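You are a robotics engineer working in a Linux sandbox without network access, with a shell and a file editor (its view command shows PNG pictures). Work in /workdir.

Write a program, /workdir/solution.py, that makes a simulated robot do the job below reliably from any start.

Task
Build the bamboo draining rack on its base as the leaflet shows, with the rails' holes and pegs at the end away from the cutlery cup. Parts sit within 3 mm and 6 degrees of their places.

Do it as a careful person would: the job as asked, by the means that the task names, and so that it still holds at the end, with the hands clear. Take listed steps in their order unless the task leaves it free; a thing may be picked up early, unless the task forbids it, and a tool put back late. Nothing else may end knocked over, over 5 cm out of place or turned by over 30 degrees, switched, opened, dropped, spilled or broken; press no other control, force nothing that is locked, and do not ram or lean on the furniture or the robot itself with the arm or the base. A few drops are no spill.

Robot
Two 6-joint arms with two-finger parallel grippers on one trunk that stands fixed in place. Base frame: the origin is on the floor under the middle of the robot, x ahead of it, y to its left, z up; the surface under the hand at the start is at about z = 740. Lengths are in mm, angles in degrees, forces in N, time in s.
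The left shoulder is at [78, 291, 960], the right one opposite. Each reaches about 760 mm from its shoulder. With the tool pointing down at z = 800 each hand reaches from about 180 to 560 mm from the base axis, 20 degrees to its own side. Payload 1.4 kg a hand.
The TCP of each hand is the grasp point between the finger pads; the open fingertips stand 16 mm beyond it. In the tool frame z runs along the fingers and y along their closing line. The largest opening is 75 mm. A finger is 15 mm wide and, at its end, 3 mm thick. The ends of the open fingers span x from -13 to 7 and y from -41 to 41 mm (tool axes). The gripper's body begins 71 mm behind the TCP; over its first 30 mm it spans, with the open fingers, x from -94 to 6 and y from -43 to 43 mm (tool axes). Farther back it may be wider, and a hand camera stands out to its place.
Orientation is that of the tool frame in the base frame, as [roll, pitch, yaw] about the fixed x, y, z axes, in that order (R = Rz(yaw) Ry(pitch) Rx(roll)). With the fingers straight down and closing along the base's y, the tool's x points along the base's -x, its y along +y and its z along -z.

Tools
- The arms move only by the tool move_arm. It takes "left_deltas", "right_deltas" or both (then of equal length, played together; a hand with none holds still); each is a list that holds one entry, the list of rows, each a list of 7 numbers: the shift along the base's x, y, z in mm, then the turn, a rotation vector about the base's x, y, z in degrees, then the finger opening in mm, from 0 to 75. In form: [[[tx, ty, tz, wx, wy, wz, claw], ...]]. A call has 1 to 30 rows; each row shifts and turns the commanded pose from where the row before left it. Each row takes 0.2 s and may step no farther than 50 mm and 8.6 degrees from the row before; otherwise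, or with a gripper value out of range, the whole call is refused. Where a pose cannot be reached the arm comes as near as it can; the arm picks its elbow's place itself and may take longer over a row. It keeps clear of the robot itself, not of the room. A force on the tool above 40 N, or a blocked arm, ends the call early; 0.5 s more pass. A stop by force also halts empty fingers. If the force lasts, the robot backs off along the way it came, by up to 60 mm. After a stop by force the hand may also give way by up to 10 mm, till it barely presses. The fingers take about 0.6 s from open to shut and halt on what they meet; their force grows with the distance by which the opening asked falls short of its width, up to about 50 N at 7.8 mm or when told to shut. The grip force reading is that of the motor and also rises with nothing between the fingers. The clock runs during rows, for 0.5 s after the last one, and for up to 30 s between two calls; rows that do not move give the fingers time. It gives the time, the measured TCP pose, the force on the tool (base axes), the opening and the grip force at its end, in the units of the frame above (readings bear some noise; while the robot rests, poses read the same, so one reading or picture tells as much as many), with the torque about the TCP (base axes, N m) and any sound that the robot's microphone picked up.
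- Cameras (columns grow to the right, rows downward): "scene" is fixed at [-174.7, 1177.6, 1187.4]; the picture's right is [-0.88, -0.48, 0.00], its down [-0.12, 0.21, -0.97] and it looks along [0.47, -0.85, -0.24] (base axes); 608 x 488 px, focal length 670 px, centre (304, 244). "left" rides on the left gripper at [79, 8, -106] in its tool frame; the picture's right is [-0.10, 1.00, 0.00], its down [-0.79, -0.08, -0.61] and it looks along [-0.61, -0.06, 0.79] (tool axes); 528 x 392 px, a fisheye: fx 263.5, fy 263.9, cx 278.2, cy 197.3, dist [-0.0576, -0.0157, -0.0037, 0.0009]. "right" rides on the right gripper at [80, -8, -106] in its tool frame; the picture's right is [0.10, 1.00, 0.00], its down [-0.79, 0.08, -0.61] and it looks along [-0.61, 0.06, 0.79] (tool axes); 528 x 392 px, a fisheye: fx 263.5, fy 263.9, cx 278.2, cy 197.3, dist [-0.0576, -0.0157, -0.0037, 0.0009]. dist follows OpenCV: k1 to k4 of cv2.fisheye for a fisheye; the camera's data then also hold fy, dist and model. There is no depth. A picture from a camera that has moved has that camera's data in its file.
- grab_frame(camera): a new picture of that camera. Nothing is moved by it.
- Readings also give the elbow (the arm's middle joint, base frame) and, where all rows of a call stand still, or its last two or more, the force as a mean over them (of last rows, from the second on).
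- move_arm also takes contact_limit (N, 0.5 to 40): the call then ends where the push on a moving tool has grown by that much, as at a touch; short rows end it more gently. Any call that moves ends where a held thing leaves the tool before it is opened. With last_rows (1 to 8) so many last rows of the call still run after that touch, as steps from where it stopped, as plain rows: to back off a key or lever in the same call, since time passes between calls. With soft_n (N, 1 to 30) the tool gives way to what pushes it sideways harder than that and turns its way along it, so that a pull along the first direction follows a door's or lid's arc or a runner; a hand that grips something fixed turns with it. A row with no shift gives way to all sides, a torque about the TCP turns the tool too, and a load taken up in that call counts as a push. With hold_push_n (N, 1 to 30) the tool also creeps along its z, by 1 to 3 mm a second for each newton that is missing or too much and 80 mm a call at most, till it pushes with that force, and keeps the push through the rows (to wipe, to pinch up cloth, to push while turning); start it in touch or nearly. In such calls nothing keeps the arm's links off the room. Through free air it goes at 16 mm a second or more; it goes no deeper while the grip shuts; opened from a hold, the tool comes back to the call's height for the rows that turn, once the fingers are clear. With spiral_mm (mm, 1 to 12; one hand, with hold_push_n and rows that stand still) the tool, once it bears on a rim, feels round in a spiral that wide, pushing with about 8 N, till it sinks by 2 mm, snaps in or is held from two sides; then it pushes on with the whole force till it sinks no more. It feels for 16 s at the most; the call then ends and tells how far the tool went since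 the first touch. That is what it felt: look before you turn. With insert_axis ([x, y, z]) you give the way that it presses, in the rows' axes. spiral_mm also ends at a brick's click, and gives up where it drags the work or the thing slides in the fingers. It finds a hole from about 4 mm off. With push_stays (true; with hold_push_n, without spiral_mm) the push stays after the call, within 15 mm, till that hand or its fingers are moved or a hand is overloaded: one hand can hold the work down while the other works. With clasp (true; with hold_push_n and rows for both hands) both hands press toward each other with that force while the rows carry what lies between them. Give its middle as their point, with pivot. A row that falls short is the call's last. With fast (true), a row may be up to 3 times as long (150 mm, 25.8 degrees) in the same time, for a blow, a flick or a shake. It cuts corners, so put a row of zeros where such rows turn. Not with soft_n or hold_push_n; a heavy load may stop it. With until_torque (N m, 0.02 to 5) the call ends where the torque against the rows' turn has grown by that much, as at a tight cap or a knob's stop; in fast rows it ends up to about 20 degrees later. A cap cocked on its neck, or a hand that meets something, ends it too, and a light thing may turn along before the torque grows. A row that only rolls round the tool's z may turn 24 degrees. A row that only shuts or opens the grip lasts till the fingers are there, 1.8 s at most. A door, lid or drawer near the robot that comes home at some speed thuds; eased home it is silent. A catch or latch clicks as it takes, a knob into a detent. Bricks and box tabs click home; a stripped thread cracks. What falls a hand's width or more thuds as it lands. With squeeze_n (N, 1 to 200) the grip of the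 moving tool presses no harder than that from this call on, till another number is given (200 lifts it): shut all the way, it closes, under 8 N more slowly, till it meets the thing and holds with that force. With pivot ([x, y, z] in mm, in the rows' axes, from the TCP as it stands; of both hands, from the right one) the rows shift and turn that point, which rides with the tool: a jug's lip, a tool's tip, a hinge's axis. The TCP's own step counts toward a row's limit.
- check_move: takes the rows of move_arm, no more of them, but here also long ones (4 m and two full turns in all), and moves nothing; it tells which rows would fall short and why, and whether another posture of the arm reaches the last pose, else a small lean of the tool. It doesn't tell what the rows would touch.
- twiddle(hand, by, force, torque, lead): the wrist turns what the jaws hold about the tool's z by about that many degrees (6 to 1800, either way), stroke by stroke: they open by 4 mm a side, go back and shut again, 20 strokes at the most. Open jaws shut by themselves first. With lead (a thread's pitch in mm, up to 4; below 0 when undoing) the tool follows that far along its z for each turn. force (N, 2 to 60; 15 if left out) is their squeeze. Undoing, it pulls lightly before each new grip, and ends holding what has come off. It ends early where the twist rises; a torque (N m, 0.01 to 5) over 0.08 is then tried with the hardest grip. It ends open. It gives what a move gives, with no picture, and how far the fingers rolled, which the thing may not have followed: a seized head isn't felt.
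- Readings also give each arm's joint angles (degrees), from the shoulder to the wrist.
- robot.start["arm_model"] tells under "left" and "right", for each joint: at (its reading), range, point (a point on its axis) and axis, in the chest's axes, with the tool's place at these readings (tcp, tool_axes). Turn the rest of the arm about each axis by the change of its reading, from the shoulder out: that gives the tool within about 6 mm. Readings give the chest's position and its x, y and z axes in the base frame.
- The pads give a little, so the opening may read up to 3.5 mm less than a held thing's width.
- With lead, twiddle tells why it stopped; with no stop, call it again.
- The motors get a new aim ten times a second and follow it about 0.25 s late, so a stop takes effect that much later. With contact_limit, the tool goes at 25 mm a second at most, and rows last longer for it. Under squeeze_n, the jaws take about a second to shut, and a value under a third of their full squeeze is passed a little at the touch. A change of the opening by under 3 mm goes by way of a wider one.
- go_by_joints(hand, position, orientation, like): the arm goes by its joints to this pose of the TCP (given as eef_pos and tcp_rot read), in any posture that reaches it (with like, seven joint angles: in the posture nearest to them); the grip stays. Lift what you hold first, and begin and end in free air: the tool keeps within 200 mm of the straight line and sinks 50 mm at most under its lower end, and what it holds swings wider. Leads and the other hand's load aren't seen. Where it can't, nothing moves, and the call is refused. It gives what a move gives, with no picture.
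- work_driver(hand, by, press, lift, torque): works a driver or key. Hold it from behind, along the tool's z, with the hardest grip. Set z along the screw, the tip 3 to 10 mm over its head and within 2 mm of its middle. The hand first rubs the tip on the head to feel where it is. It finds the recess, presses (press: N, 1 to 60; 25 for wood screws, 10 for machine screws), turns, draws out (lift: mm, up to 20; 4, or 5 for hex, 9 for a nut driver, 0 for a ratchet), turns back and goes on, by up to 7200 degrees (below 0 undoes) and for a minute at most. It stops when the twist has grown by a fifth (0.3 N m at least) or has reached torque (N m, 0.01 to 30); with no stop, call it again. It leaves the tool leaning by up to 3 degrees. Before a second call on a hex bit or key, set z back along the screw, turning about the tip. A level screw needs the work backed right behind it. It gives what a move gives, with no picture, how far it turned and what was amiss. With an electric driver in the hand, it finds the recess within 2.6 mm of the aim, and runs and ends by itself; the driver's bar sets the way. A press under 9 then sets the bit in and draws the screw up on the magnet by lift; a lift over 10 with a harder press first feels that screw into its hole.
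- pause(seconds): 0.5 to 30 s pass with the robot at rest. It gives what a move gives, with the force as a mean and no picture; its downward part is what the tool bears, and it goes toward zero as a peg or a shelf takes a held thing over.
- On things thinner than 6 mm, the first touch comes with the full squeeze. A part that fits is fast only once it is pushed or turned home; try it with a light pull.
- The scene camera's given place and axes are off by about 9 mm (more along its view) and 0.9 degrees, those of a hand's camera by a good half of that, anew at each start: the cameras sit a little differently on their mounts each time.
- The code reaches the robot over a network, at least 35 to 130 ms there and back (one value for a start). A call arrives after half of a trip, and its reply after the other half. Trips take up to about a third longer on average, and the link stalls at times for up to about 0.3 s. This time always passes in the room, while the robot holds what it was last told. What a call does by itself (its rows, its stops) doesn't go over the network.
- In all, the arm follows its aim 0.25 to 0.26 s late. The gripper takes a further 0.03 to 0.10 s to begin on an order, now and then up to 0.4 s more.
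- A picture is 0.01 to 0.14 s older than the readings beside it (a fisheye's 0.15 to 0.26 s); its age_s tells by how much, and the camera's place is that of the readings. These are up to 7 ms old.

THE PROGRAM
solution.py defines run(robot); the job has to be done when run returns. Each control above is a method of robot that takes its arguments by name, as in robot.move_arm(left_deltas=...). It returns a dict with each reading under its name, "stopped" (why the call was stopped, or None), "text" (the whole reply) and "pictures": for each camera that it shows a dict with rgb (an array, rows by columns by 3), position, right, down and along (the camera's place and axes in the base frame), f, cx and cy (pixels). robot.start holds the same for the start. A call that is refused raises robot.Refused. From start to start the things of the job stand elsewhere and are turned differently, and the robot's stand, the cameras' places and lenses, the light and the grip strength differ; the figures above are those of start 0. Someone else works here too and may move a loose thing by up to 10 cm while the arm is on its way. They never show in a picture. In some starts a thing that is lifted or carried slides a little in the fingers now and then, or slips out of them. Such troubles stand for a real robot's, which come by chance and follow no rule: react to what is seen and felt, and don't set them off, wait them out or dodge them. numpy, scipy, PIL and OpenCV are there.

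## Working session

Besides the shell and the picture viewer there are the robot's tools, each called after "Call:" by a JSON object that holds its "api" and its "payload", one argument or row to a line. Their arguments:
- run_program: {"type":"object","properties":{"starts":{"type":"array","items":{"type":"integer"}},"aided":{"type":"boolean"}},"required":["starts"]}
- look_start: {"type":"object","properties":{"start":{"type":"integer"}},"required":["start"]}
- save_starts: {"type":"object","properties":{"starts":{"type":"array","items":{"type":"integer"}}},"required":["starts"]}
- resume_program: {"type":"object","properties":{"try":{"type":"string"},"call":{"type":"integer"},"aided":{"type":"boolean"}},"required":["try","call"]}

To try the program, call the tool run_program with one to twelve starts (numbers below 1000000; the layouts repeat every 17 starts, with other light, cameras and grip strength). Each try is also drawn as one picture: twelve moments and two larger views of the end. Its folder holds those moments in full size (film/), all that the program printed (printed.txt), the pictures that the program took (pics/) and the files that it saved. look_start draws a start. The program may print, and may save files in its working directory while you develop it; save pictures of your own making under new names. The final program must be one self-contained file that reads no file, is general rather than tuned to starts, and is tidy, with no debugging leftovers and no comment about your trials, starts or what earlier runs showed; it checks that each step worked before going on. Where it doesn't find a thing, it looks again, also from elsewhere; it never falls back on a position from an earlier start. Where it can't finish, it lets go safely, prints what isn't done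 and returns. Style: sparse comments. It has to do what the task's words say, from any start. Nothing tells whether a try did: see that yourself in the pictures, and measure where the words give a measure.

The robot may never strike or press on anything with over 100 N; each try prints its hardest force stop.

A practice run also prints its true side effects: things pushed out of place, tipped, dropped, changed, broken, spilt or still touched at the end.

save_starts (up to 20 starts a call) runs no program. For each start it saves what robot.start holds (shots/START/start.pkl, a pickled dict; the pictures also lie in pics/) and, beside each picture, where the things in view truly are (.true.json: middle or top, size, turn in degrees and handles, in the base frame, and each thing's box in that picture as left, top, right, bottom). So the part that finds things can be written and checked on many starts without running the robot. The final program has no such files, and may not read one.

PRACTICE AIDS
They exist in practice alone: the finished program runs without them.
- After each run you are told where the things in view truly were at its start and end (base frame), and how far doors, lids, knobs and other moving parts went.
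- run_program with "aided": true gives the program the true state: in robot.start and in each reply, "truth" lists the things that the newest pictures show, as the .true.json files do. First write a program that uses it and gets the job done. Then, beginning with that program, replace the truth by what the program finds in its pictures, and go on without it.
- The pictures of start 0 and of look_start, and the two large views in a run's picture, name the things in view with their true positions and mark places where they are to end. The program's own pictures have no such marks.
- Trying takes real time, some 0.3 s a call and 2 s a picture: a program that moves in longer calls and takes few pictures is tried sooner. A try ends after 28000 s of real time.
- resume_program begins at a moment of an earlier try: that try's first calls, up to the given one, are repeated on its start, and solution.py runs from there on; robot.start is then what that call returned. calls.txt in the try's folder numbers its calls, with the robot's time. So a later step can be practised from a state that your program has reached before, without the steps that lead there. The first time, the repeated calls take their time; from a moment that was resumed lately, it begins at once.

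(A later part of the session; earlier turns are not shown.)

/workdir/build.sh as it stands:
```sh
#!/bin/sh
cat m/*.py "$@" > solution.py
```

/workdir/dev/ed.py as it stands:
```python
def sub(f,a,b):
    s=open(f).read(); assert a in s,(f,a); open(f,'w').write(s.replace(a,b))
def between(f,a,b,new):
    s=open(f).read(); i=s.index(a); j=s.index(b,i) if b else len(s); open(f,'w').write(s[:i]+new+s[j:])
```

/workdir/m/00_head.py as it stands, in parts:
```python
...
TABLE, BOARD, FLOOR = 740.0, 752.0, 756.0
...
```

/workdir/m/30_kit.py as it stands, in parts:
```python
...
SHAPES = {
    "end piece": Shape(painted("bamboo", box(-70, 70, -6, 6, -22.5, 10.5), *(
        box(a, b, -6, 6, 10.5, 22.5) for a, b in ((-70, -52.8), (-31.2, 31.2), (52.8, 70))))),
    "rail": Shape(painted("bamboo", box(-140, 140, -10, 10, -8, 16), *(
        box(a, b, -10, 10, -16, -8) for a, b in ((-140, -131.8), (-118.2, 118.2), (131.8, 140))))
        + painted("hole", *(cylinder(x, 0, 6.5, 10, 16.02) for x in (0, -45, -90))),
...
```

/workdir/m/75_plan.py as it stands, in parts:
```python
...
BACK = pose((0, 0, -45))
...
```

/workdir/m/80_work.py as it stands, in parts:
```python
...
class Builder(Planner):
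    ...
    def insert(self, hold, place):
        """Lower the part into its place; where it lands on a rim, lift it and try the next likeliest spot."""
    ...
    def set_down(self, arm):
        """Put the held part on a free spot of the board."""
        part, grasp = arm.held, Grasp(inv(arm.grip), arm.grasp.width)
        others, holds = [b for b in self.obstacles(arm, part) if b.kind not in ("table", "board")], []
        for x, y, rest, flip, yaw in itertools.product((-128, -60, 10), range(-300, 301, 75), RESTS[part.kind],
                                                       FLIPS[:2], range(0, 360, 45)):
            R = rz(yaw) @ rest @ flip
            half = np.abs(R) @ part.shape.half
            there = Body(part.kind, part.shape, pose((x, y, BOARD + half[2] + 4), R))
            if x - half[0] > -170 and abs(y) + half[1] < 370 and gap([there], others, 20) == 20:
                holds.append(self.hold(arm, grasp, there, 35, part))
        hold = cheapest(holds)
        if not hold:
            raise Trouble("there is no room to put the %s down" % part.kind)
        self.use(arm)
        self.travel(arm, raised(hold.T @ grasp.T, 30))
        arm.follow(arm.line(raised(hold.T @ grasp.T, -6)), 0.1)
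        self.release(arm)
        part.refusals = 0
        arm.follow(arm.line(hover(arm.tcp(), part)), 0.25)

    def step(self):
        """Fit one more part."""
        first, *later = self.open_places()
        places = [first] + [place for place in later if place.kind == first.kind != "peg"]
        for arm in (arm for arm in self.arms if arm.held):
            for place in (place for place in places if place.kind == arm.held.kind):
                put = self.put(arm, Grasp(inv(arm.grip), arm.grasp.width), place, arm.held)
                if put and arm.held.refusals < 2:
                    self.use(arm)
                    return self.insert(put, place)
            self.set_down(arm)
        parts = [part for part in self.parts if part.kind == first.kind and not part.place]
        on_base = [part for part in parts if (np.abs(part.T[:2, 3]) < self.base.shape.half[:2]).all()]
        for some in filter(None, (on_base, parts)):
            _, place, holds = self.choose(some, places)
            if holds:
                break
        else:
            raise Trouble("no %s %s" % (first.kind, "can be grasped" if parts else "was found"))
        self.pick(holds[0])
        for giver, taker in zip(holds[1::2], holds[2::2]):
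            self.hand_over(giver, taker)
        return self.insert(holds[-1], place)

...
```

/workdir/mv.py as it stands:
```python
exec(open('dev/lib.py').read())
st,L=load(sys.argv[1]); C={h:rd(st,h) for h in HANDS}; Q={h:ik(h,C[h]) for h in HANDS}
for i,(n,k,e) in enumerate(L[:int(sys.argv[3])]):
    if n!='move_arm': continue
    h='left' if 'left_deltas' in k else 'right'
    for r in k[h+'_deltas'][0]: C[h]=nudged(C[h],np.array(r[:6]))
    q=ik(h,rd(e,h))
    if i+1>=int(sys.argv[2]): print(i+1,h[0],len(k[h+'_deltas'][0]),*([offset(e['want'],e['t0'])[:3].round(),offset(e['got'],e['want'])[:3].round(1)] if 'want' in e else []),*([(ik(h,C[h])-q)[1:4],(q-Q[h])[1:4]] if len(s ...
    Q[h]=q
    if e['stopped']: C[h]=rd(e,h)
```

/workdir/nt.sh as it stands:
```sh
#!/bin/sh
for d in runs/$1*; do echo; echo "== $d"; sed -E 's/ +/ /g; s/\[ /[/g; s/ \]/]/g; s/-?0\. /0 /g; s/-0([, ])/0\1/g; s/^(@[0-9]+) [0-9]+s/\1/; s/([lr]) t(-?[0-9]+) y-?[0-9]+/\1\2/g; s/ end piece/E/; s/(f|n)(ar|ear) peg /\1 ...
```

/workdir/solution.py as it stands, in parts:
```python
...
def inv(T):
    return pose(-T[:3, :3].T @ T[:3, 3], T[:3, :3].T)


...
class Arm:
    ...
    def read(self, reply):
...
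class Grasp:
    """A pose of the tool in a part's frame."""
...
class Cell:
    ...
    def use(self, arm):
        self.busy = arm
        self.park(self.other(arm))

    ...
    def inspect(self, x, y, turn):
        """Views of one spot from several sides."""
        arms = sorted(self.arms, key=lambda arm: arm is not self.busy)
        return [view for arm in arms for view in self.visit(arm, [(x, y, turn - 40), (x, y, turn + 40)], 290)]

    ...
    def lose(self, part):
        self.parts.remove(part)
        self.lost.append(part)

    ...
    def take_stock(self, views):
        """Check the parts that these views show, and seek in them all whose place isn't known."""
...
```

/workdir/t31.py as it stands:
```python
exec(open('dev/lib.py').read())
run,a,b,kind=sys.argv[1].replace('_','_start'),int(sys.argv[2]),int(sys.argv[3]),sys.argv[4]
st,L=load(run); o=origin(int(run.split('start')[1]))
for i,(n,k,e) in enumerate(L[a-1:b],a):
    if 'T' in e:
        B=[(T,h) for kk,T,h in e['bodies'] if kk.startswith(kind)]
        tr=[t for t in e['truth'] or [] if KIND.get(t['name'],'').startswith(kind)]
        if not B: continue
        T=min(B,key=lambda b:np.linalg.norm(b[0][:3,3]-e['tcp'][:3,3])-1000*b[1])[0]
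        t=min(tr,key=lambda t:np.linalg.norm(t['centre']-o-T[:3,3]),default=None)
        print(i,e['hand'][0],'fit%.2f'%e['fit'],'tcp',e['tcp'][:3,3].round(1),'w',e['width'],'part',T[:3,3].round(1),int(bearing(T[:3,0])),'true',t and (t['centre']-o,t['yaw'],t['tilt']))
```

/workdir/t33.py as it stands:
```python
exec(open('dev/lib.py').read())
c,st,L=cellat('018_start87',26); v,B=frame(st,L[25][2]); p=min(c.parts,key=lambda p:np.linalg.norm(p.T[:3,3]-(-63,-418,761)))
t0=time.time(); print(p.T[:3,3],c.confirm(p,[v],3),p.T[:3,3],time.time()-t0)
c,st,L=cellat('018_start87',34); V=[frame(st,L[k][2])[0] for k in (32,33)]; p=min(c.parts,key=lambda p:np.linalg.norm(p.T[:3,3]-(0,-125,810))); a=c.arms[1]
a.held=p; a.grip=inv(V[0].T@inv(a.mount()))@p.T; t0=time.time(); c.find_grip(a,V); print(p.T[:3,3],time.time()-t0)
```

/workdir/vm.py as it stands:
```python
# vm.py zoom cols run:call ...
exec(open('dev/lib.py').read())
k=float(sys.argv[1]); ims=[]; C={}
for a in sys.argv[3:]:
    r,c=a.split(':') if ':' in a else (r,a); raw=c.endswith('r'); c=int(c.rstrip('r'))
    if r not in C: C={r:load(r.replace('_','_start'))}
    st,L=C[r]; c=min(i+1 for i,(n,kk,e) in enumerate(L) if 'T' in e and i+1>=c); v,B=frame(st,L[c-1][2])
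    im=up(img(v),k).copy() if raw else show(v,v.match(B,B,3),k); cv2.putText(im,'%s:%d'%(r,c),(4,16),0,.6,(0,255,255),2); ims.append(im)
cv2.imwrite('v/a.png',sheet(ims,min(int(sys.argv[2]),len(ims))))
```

Call:
{"api": "run_program", "payload": {
  "starts": [102,110,113,114],
  "aided": true
}}

```text
start 102: the program ran to its end; ended at 636 s after 325 calls; force stops 0; side effects: none; picture: runs/020_start102/film.png
truly, at the start (base frame, mm): bamboo end piece middle [388.0, -109.0, 774.0], turned 1.0 degrees; drilled bamboo rail middle [454.0, 325.0, 768.0], turned 0.0 degrees; brown peg middle [519.0, -90.0, 794.0], turned 90.0 degrees; brown peg middle [574.0, -90.0, 794.0], turned 90.0 degrees; brown peg middle [519.0, -140.0, 794.0], turned 90.0 degrees; bamboo end piece middle [617.0, -212.0, 762.0], turned 93.0 degrees; drilled bamboo rail middle [492.0, 408.0, 768.0], turned -15.0 degrees; brown peg middle [574.0, -140.0, 794.0], turned 90.0 degrees; brown peg middle [519.0, -190.0, 794.0], turned 90.0 degrees; brown peg middle [574.0, -190.0, 794.0], turned 90.0 degrees; cutlery cup middle [364.0, -210.0, 794.0], turned -90.0 degrees; cup divider middle [439.0, -210.0, 804.0], turned -90.0 degrees; rack base middle [474.0, 115.0, 760.0], turned -90.0 degrees; white parts board middle [454.0, 115.0, 755.0], turned -90.0 degrees; rack leaflet middle [724.0, 92.0, 873.0], turned -91.0 degrees
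truly, at the end (base frame, mm): bamboo end piece middle [475.0, 240.0, 778.0], turned 0.0 degrees; drilled bamboo rail middle [517.0, 115.0, 797.0], turned -90.0 degrees; brown peg middle [518.0, 205.0, 837.0], turned 120.0 degrees; brown peg middle [433.0, 205.0, 837.0], turned 75.0 degrees; brown peg middle [518.0, 160.0, 837.0], turned 105.0 degrees; bamboo end piece middle [475.0, -10.0, 778.0], turned 180.0 degrees; drilled bamboo rail middle [433.0, 116.0, 797.0], turned -90.0 degrees; brown peg middle [517.0, 115.0, 837.0], turned 90.0 degrees; brown peg middle [433.0, 161.0, 837.0], turned 90.0 degrees; brown peg middle [433.0, 116.0, 837.0], turned 150.0 degrees; cutlery cup middle [474.0, 47.0, 798.0], turned -90.0 degrees; cup divider middle [474.0, 47.0, 812.0], turned -180.0 degrees; rack base middle [475.0, 115.0, 760.0], turned -90.0 degrees; white parts board middle [454.0, 115.0, 755.0], turned -90.0 degrees
the cup slipped out of the right hand
the divider slipped out of the left hand
cpu 73 s, sim 636 s, calls 325

start 110: the program ran to its end; ended at 672 s after 350 calls; force stops 0; side effects: none; picture: runs/020_start110/film.png
truly, at the start (base frame, mm): bamboo end piece middle [639.0, -299.0, 770.0], turned 154.0 degrees; drilled bamboo rail middle [454.0, 275.0, 768.0], turned 0.0 degrees; brown peg middle [519.0, -140.0, 794.0], turned 90.0 degrees; brown peg middle [574.0, -140.0, 794.0], turned 90.0 degrees; brown peg middle [519.0, -190.0, 794.0], turned 90.0 degrees; bamboo end piece middle [331.0, -103.0, 774.0], turned 86.0 degrees; drilled bamboo rail middle [454.0, 350.0, 768.0], turned 0.0 degrees; brown peg middle [574.0, -190.0, 794.0], turned 90.0 degrees; brown peg middle [519.0, -240.0, 794.0],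 turned 90.0 degrees; brown peg middle [574.0, -240.0, 794.0], turned 90.0 degrees; cutlery cup middle [326.0, -268.0, 794.0], turned 129.0 degrees; cup divider middle [439.0, -260.0, 804.0], turned -90.0 degrees; rack base middle [474.0, 65.0, 760.0], turned -90.0 degrees; white parts board middle [454.0, 65.0, 755.0], turned -90.0 degrees
truly, at the end (base frame, mm): bamboo end piece middle [475.0, 191.0, 778.0], turned 180.0 degrees; drilled bamboo rail middle [517.0, 66.0, 797.0], turned -90.0 degrees; brown peg middle [517.0, 156.0, 837.0], turned 90.0 degrees; brown peg middle [517.0, 111.0, 837.0], turned 120.0 degrees; brown peg middle [434.0, 156.0, 837.0], turned 135.0 degrees; bamboo end piece middle [475.0, -59.0, 778.0], turned 0.0 degrees; drilled bamboo rail middle [433.0, 66.0, 797.0], turned -90.0 degrees; brown peg middle [517.0, 66.0, 837.0], turned 135.0 degrees; brown peg middle [434.0, 111.0, 837.0], turned 135.0 degrees; brown peg middle [433.0, 66.0, 837.0], turned 149.0 degrees; cutlery cup middle [475.0, -2.0, 798.0], turned 90.0 degrees; cup divider middle [476.0, -3.0, 812.0], turned 0.0 degrees; rack base middle [474.0, 65.0, 760.0], turned -90.0 degrees
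weak view 124 0.0
weak view 193 0.0
the cup slipped out of the right hand
the divider slipped out of the right hand
cpu 75 s, sim 672 s, calls 350

start 113: the program ran to its end; ended at 604 s after 327 calls; force stops 0; side effects: none; picture: runs/020_start113/film.png
truly, at the start (base frame, mm): bamboo end piece middle [238.0, -12.0, 762.0], turned 92.0 degrees; drilled bamboo rail middle [404.0, 275.0, 768.0], turned 0.0 degrees; brown peg middle [469.0, -140.0, 794.0], turned 90.0 degrees; brown peg middle [524.0, -140.0, 794.0], turned 90.0 degrees; brown peg middle [469.0, -190.0, 794.0], turned 90.0 degrees; bamboo end piece middle [370.0, -355.0, 762.0], turned 177.0 degrees; drilled bamboo rail middle [383.0, 447.0, 767.0], turned 55.0 degrees; brown peg middle [524.0, -190.0, 794.0], turned 90.0 degrees; brown peg middle [469.0, -240.0, 794.0], turned 90.0 degrees; brown peg middle [524.0, -240.0, 794.0], turned 90.0 degrees; cutlery cup middle [314.0, -260.0, 794.0], turned -90.0 degrees; cup divider middle [389.0, -260.0, 804.0], turned -90.0 degrees; rack base middle [424.0, 65.0, 760.0], turned -90.0 degrees; white parts board middle [404.0, 65.0, 755.0], turned -90.0 degrees; rack leaflet middle [689.0, 1.0, 873.0], turned -89.0 degrees
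truly, at the end (base frame, mm): bamboo end piece middle [425.0, 190.0, 778.0], turned 180.0 degrees; drilled bamboo rail middle [467.0, 65.0, 797.0], turned -90.0 degrees; brown peg middle [467.0, 155.0, 837.0], turned 120.0 degrees; brown peg middle [467.0, 65.0, 837.0], turned 135.0 degrees; brown peg middle [467.0, 109.0, 837.0], turned 100.0 degrees; bamboo end piece middle [424.0, -60.0, 778.0], turned 180.0 degrees; drilled bamboo rail middle [383.0, 65.0, 797.0], turned -90.0 degrees; brown peg middle [383.0, 110.0, 837.0], turned 150.0 degrees; brown peg middle [383.0, 155.0, 837.0], turned 135.0 degrees; brown peg middle [383.0, 65.0, 837.0], turned 150.0 degrees; cutlery cup middle [424.0, -3.0, 798.0], turned -90.0 degrees; cup divider middle [424.0, -4.0, 812.0], turned 180.0 degrees; rack base middle [424.0, 65.0, 760.0], turned -90.0 degrees; white parts board middle [404.0, 65.0, 755.0], turned -90.0 degrees; red napkin middle [612.0, 580.0, 755.0], its own corners [[661.0, 618.0, 741.0], [715.0, 566.0, 741.0], [564.0, 481.0, 746.0], [530.0, 682.0, 741.0]], 35% lying open
the peg slipped out of the left hand
cpu 74 s, sim 604 s, calls 327

start 114: the program ran to its end; ended at 885 s after 435 calls; force stops 0; side effects: drain cup is still touched; picture: runs/020_start114/film.png
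truly, at the start (base frame, mm): bamboo end piece middle [309.0, -331.0, 774.0], turned -97.0 degrees; drilled bamboo rail middle [454.0, 225.0, 768.0], turned 0.0 degrees; brown peg middle [519.0, -190.0, 794.0], turned 90.0 degrees; brown peg middle [574.0, -190.0, 794.0], turned 90.0 degrees; brown peg middle [519.0, -240.0, 794.0], turned 90.0 degrees; bamboo end piece middle [389.0, -240.0, 774.0], turned 180.0 degrees; drilled bamboo rail middle [493.0, 324.0, 768.0], turned 20.0 degrees; brown peg middle [574.0, -240.0, 794.0], turned 90.0 degrees; brown peg middle [519.0, -290.0, 794.0], turned 90.0 degrees; brown peg middle [574.0, -290.0, 794.0], turned 90.0 degrees; cutlery cup middle [364.0, -310.0, 794.0], turned -90.0 degrees; cup divider middle [439.0, -310.0, 804.0], turned -90.0 degrees; rack base middle [474.0, 15.0, 760.0], turned -90.0 degrees; white parts board middle [454.0, 15.0, 755.0], turned -90.0 degrees; rack leaflet middle [739.0, 5.0, 873.0], turned -85.0 degrees
truly, at the end (base frame, mm): bamboo end piece middle [475.0, 141.0, 778.0], turned 0.0 degrees; drilled bamboo rail middle [517.0, 16.0, 797.0], turned -90.0 degrees; brown peg middle [518.0, 106.0, 837.0], turned 121.0 degrees; brown peg middle [518.0, 61.0, 837.0], turned 105.0 degrees; brown peg middle [433.0, 60.0, 837.0], turned 135.0 degrees; bamboo end piece middle [475.0, -109.0, 778.0], turned -180.0 degrees; drilled bamboo rail middle [433.0, 15.0, 797.0], turned -90.0 degrees; brown peg middle [433.0, 105.0, 837.0], turned 135.0 degrees; brown peg middle [517.0, 16.0, 837.0], turned 135.0 degrees; brown peg middle [433.0, 15.0, 837.0], turned 105.0 degrees; cutlery cup middle [335.0, 1.0, 844.0], turned -11.0 degrees; white parts board middle [454.0, 15.0, 755.0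], turned -90.0 degrees; rack base middle [474.0, 15.0, 760.0], turned -90.0 degrees; rack leaflet middle [739.0, 5.0, 873.0], turned -85.0 degrees
the cup slipped out of the right hand
the left hand missed the cup
the left hand missed the cup
the left hand missed the cup
the left hand missed the cup
cpu 85 s, sim 886 s, calls 435
```

```bash
cd /workdir && ./nt.sh 020 | sed 's/.*\(@[0-9]* cup\)/\1/' | grep -v "^s" | cut -c1-330 | grep -v "^$"; python t31.py 020_114 262 310 cup; python mv.py 020_start114 270 292
```

```text
== runs/020_start102
@229 cup 2.3 r30>r29 DROP cup [-72. -217. 912.]  
@249 cup 52 l20>l19 *0,0 ok0.7  @267 divider 3 l50>l49 DROP divider [11. -246. 861.]  
TROUBLE 278 the divider slipped out of the left hand stock 4 missing []  @287 divider 45 r-18>r-61>l51>l19 *0,0 ok0.5 stock 2 missing []  OPEN: []  
== runs/020_start110
@242 cup 2.3 r20>r19 DROP cup [-92. -214. 901.]  
@261 cup 69.6 r0>r-45>l74>l30 *-1,0 ok0.7  @293 divider 3 r29>r29 DROP divider [-123. -287. 870.]  
TROUBLE 303 the divider slipped out of the right hand stock 4 missing []  @312 divider 45 r18>r58>l16>l29 *0,1 ok0.6 stock 2 missing []  OPEN: []  
== runs/020_start113
113 {'peg': [1, 12]} stock 8 missing []  @24 rightE 12 r0>r0 *-1,0 ok0.5  @43 leftE 12 l0>l0 *-1,-1 ok0.6  @62 nR 20 l-4>l0 GRIP2 74 [-0.1 2.8 0.] *0,1 ok0.6  @82 fR 20 l0>l0 GRIP2 93 [-0.2 2.2 -0.2] *1,0 ok0.6  @101 fp1 12 l40>l40 *2,0 *2,0 *5,-2 *-1,0 ok0.6  @128 fp2 12 l49>l50 DROP peg [82. -130 867.]  
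@282 cup 52 r10>r9 GRIP2 293 [1.2 3.8 -1.4] *0,1 ok0.7  @301 divider 3 r20>r19 *-1,1 ok0.7 stock 2 missing []  OPEN: []  
== runs/020_start114
@258 cup 2.3 r10>r9 DROP cup [-89. -243. 903.]  
@277 cup 69.6 r0>r74>l55>l39  
@307 cup 69.6 r0>r74>l55>l39  
@342 cup 69.6 r0>r74>l55>l39  
@377 cup 69.6 r0>r74>l55>l40  
@412 cup 69.6 r0>r74>l55>l40  
TROUBLE 435 the left hand missed the cup  
263 r fit0.60 tcp [-112.1 -360.8  833.9] w 22.5 part [-110.  -325.7  794.5] -90 true (array([-110., -325.,  794.]), -90.0, 0)
280 r fit0.61 tcp [-156.2 -243.7  836.3] w 74.4 part [-156.7 -244.1  777.6] -90 true (array([-156., -244.,  778.]), -90.0, 90)
282 r fit0.69 tcp [-157.2 -244.6  799.8] w 74.4 part [-156.3 -244.3  777.8] -90 true (array([-156., -244.,  778.]), -90.0, 90)
287 r fit0.64 tcp [-144.2  -20.8  868.3] w 69.3 part [-138.1   -0.3  863.1] -10 true (array([-137.,   -2.,  864.]), -11.0, 152)
289 l fit0.65 tcp [-181.3   63.4  906.3] w 21.9 part [-138.1   -0.3  863.1] 169 true (array([-137.,   -1.,  864.]), -11.0, 152)
291 l fit0.57 tcp [-173.8   27.7  880.9] w 21.9 part [-138.1   -0.3  863.1] 169 true (array([-131.,  -14.,  845.]), -13.0, 151)
300 r fit0.69 tcp [-127.2  -30.8  924.1] w 69.3 part [-129.5  -29.6  902.2] 56 true (array([-128.,  -31.,  902.]), -123.0, 81)
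302 r fit0.65 tcp [-148.   -25.   924.3] w 69.3 part [-147.2  -24.2  902.3] 136 true (array([-146.,  -24.,  902.]), -43.0, 91)
305 l fit0.60 tcp [-143.2   96.2  876. ] w 0.0 part [-185.1 -407.5  971.4] 70 true (array([-184., -406.,  971.]), -110.0, 92)
307 l fit0.65 tcp [-154.6  -20.   925.7] w 0.0 part [-185.1 -407.5  971.4] 70 true (array([-184., -406.,  971.]), -110.0, 92)
271 r 15 [-9. 24.  1.] [ 0.  -0.1  0.2] 0.0 
273 r 15 [-109. -148.   64.] [-1.8  0.7  2.1] 0.0 
274 l 20 [  47. -572.  -90.] [ 1.8 -0.9  0.5] 0.0 
276 l 9 [-62. -29. -19.] [-0.8  1.6  0.8] 0.0 
278 l 21 [ 13. 603. 109.] [-1.1  0.4  2.6] 0.0 
279 r 9 [  34.  163. -155.] [0.9 0.7 0.5] 74.4 
281 r 8 [ -0.  -1. -37.] [-0.7 -0.2  0.1] 74.4 
283 r 2 69.3 
284 r 8 [-0.  0. 35.] [-0.4  0.2 -1.2] 69.3 
285 r 30 69.3 
286 r 6 [ 16. 226.  39.] [-1.2 -2.  -5.1] 69.3 
288 l 23 [   2. -317.  -87.] [0.5 1.3 0.9] 21.9 
290 l 11 [  3. -41. -23.] [ 4.9  4.7 -2.1] 21.9 
292 l 5 [-6. -5.  2.] [3.1 1.6 2.1] 21.9 
```

```bash
cd /workdir && python vm.py 1 3 020_114:287 289 291
```

```text
(no output)
```

View /workdir/v/a.png

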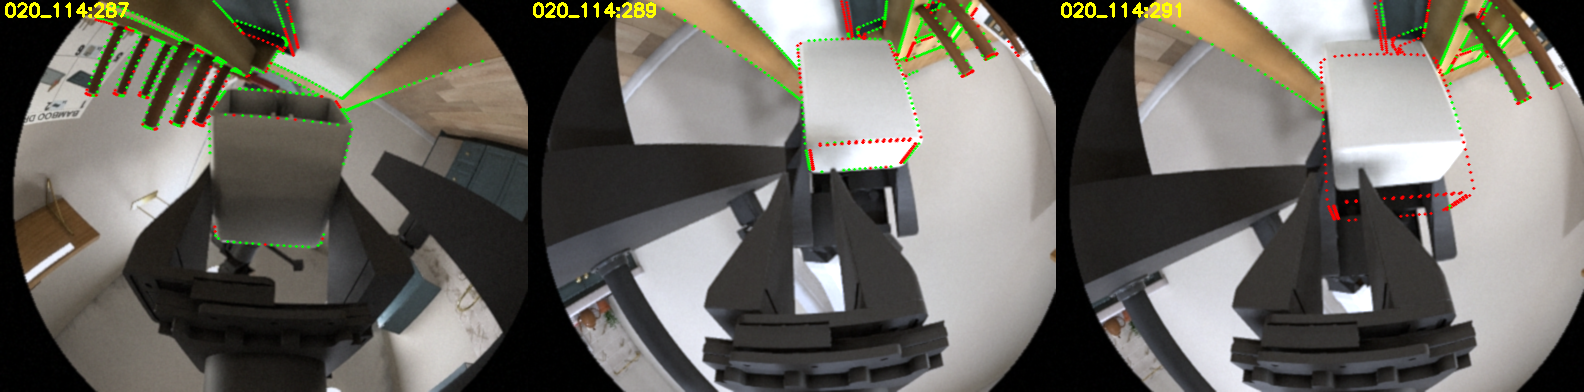

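```bash
cd /workdir && cat > e.py <<'E'
exec(open('dev/ed.py').read())
f='m/80_work.py'
sub(f,'''        part.refusals = 0
''','')
sub(f,'''        for arm in (arm for arm in self.arms if arm.held):
            for place in (place for place in places if place.kind == arm.held.kind):
                put = self.put(arm, Grasp(inv(arm.grip), arm.grasp.width), place, arm.held)
                if put and arm.held.refusals < 2:
                    self.use(arm)
                    return self.insert(put, place)
            self.set_down(arm)
''','''        for arm, part in [(arm, arm.held) for arm in self.arms if arm.held]:
            for place in (place for place in places if place.kind == part.kind and part.refusals < 2):
                put = self.put(arm, Grasp(inv(arm.grip), arm.grasp.width), place, part)
                if put:
                    self.use(arm)
                    return self.insert(put, place)
            self.set_down(arm)
            self.lose(part)
            self.take_stock(self.inspect(*part.T[:2, 3], 0))
''')
E
python e.py; ./build.sh; awk 'length>120{print FILENAME":"FNR": "$0}' m/*.py; python - <<'E'
import ast,re
s=open('/workdir/solution.py').read(); t=ast.parse(s)
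names=set()
for n in ast.walk(t):
    if isinstance(n,(ast.FunctionDef,ast.ClassDef)): names.add(n.name)
    if isinstance(n,ast.Name) and isinstance(n.ctx,ast.Store): names.add(n.id)
    if isinstance(n,ast.Attribute) and isinstance(n.ctx,ast.Store): names.add(n.attr)
print([n for n in names if len(re.findall(r'\b'+n+r'\b',s))<2])
for f in ast.walk(t):
    if isinstance(f,ast.FunctionDef):
        st={n.id for n in ast.walk(f) if isinstance(n,ast.Name) and isinstance(n.ctx,ast.Store)}|{a.arg for a in f.args.args}
        ld={n.id for n in ast.walk(f) if isinstance(n,ast.Name) and isinstance(n.ctx,ast.Load)}
        if st-ld-{'_','self'}: print(f.name,st-ld-{'_','self'})
E
```

```text
m/30_kit.py:10:     return [box(*span, z0, z1) for s in (-1, 1) for span in ((-a, a, s * b, s * (b + thick)), (s * a, s * (a + thick), -b, b))]
m/30_kit.py:33:                           *walls(0, 0, 84.7, 147.2, [(-1, BOARD + 2), (2.7, BOARD + 3), (2.7, FLOOR + 10.3), (-1, FLOOR)]),
m/40_view.py:147:         contrast = np.maximum(np.linalg.norm(seen, axis=-1) * np.where(either, 1, 0.25), (seen * unit(expected)).sum(-1))
m/45_find.py:92:         half, floor = np.abs(rest @ SHAPES["cup"].half), ndimage.grey_opening if rest[2, 2] > 0.9 else ndimage.grey_erosion
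m/45_find.py:157:         free = gap([part], bodies, 0) > -4 and all(np.linalg.norm(offset(part.T, b.T)[:3]) > 8 for b in bodies if b.kind == kind)
m/60_grasp.py:58:                 found.append(Grasp(T, width, cost + 0.05 * np.linalg.norm(point) + 150 / area, min(1 + area / 150, 2.5)))
m/75_plan.py:65:                     qs += [taker.arm.solve(T @ tools[1] @ BACK)] + [giver.arm.solve(T @ tools[0] @ B) for B in (np.eye(4), BACK)]
['run']
```

```bash
cd /workdir && cat > e.py <<'E'
exec(open('dev/ed.py').read())
sub('m/30_kit.py','''for s in (-1, 1) for span in ((-a''','''for s in (-1, 1)
            for span in ((-a''')
sub('m/30_kit.py','''(2.7, BOARD + 3), (2.7, FLOOR + 10.3), (-1, FLOOR)]),''','''(2.7, BOARD + 3),
                                                     (2.7, FLOOR + 10.3), (-1, FLOOR)]),''')
sub('m/40_view.py','''np.where(either, 1, 0.25), (seen''','''np.where(either, 1, 0.25),
                              (seen''')
sub('m/45_find.py','''        half, floor = np.abs(rest @ SHAPES["cup"].half), ndimage''','''        half = np.abs(rest @ SHAPES["cup"].half)
        floor = ndimage''')
sub('m/45_find.py','''[:3]) > 8 for b in bodies if b.kind == kind)''','''[:3]) > 8
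                                                   for b in bodies if b.kind == kind)''')
sub('m/60_grasp.py','''                found.append(Grasp(T, width, cost + 0.05 * np.linalg.norm(point) + 150 / area, min(1 + area / 150, 2.5)))''','''                leeway = min(1 + area / 150, 2.5)
                found.append(Grasp(T, width, cost + 0.05 * np.linalg.norm(point) + 150 / area, leeway))''')
sub('m/75_plan.py','''@ BACK)] + [giver.arm.solve''','''@ BACK)]
                    qs += [giver.arm.solve''')
E
python e.py; awk 'length>120' m/*.py; ./build.sh dev/hooks.py dev/full.py; python t33.py; python t26.py j | cut -c1-150; python t9.py 9 | cut -c1-100
```

```text
[ -63.48 -417.99  761.49] True [-103.35 -411.14  762.47] 0.13582873344421387
[ -34.25 -125.4   812.94] 0.2455132007598877
j cup [-140. -218.  778.] 90 -90.0 | 4 [338, 1, 317, 356, 12, 267] [ 0.3  0.3 -0.2] t89 [  0.74 292.53   0.  ] 4s | 12 [539, 1, 333, 518, 12, 8] [ 0.3
== 9  e12 rr1 w1.0; e17 rrll15 w0.9; r20 ll1 w0.9; r20 ll2 w0.9; p12 ll5 w1.0; p12 ll6 w1.0; p12 rr4
```

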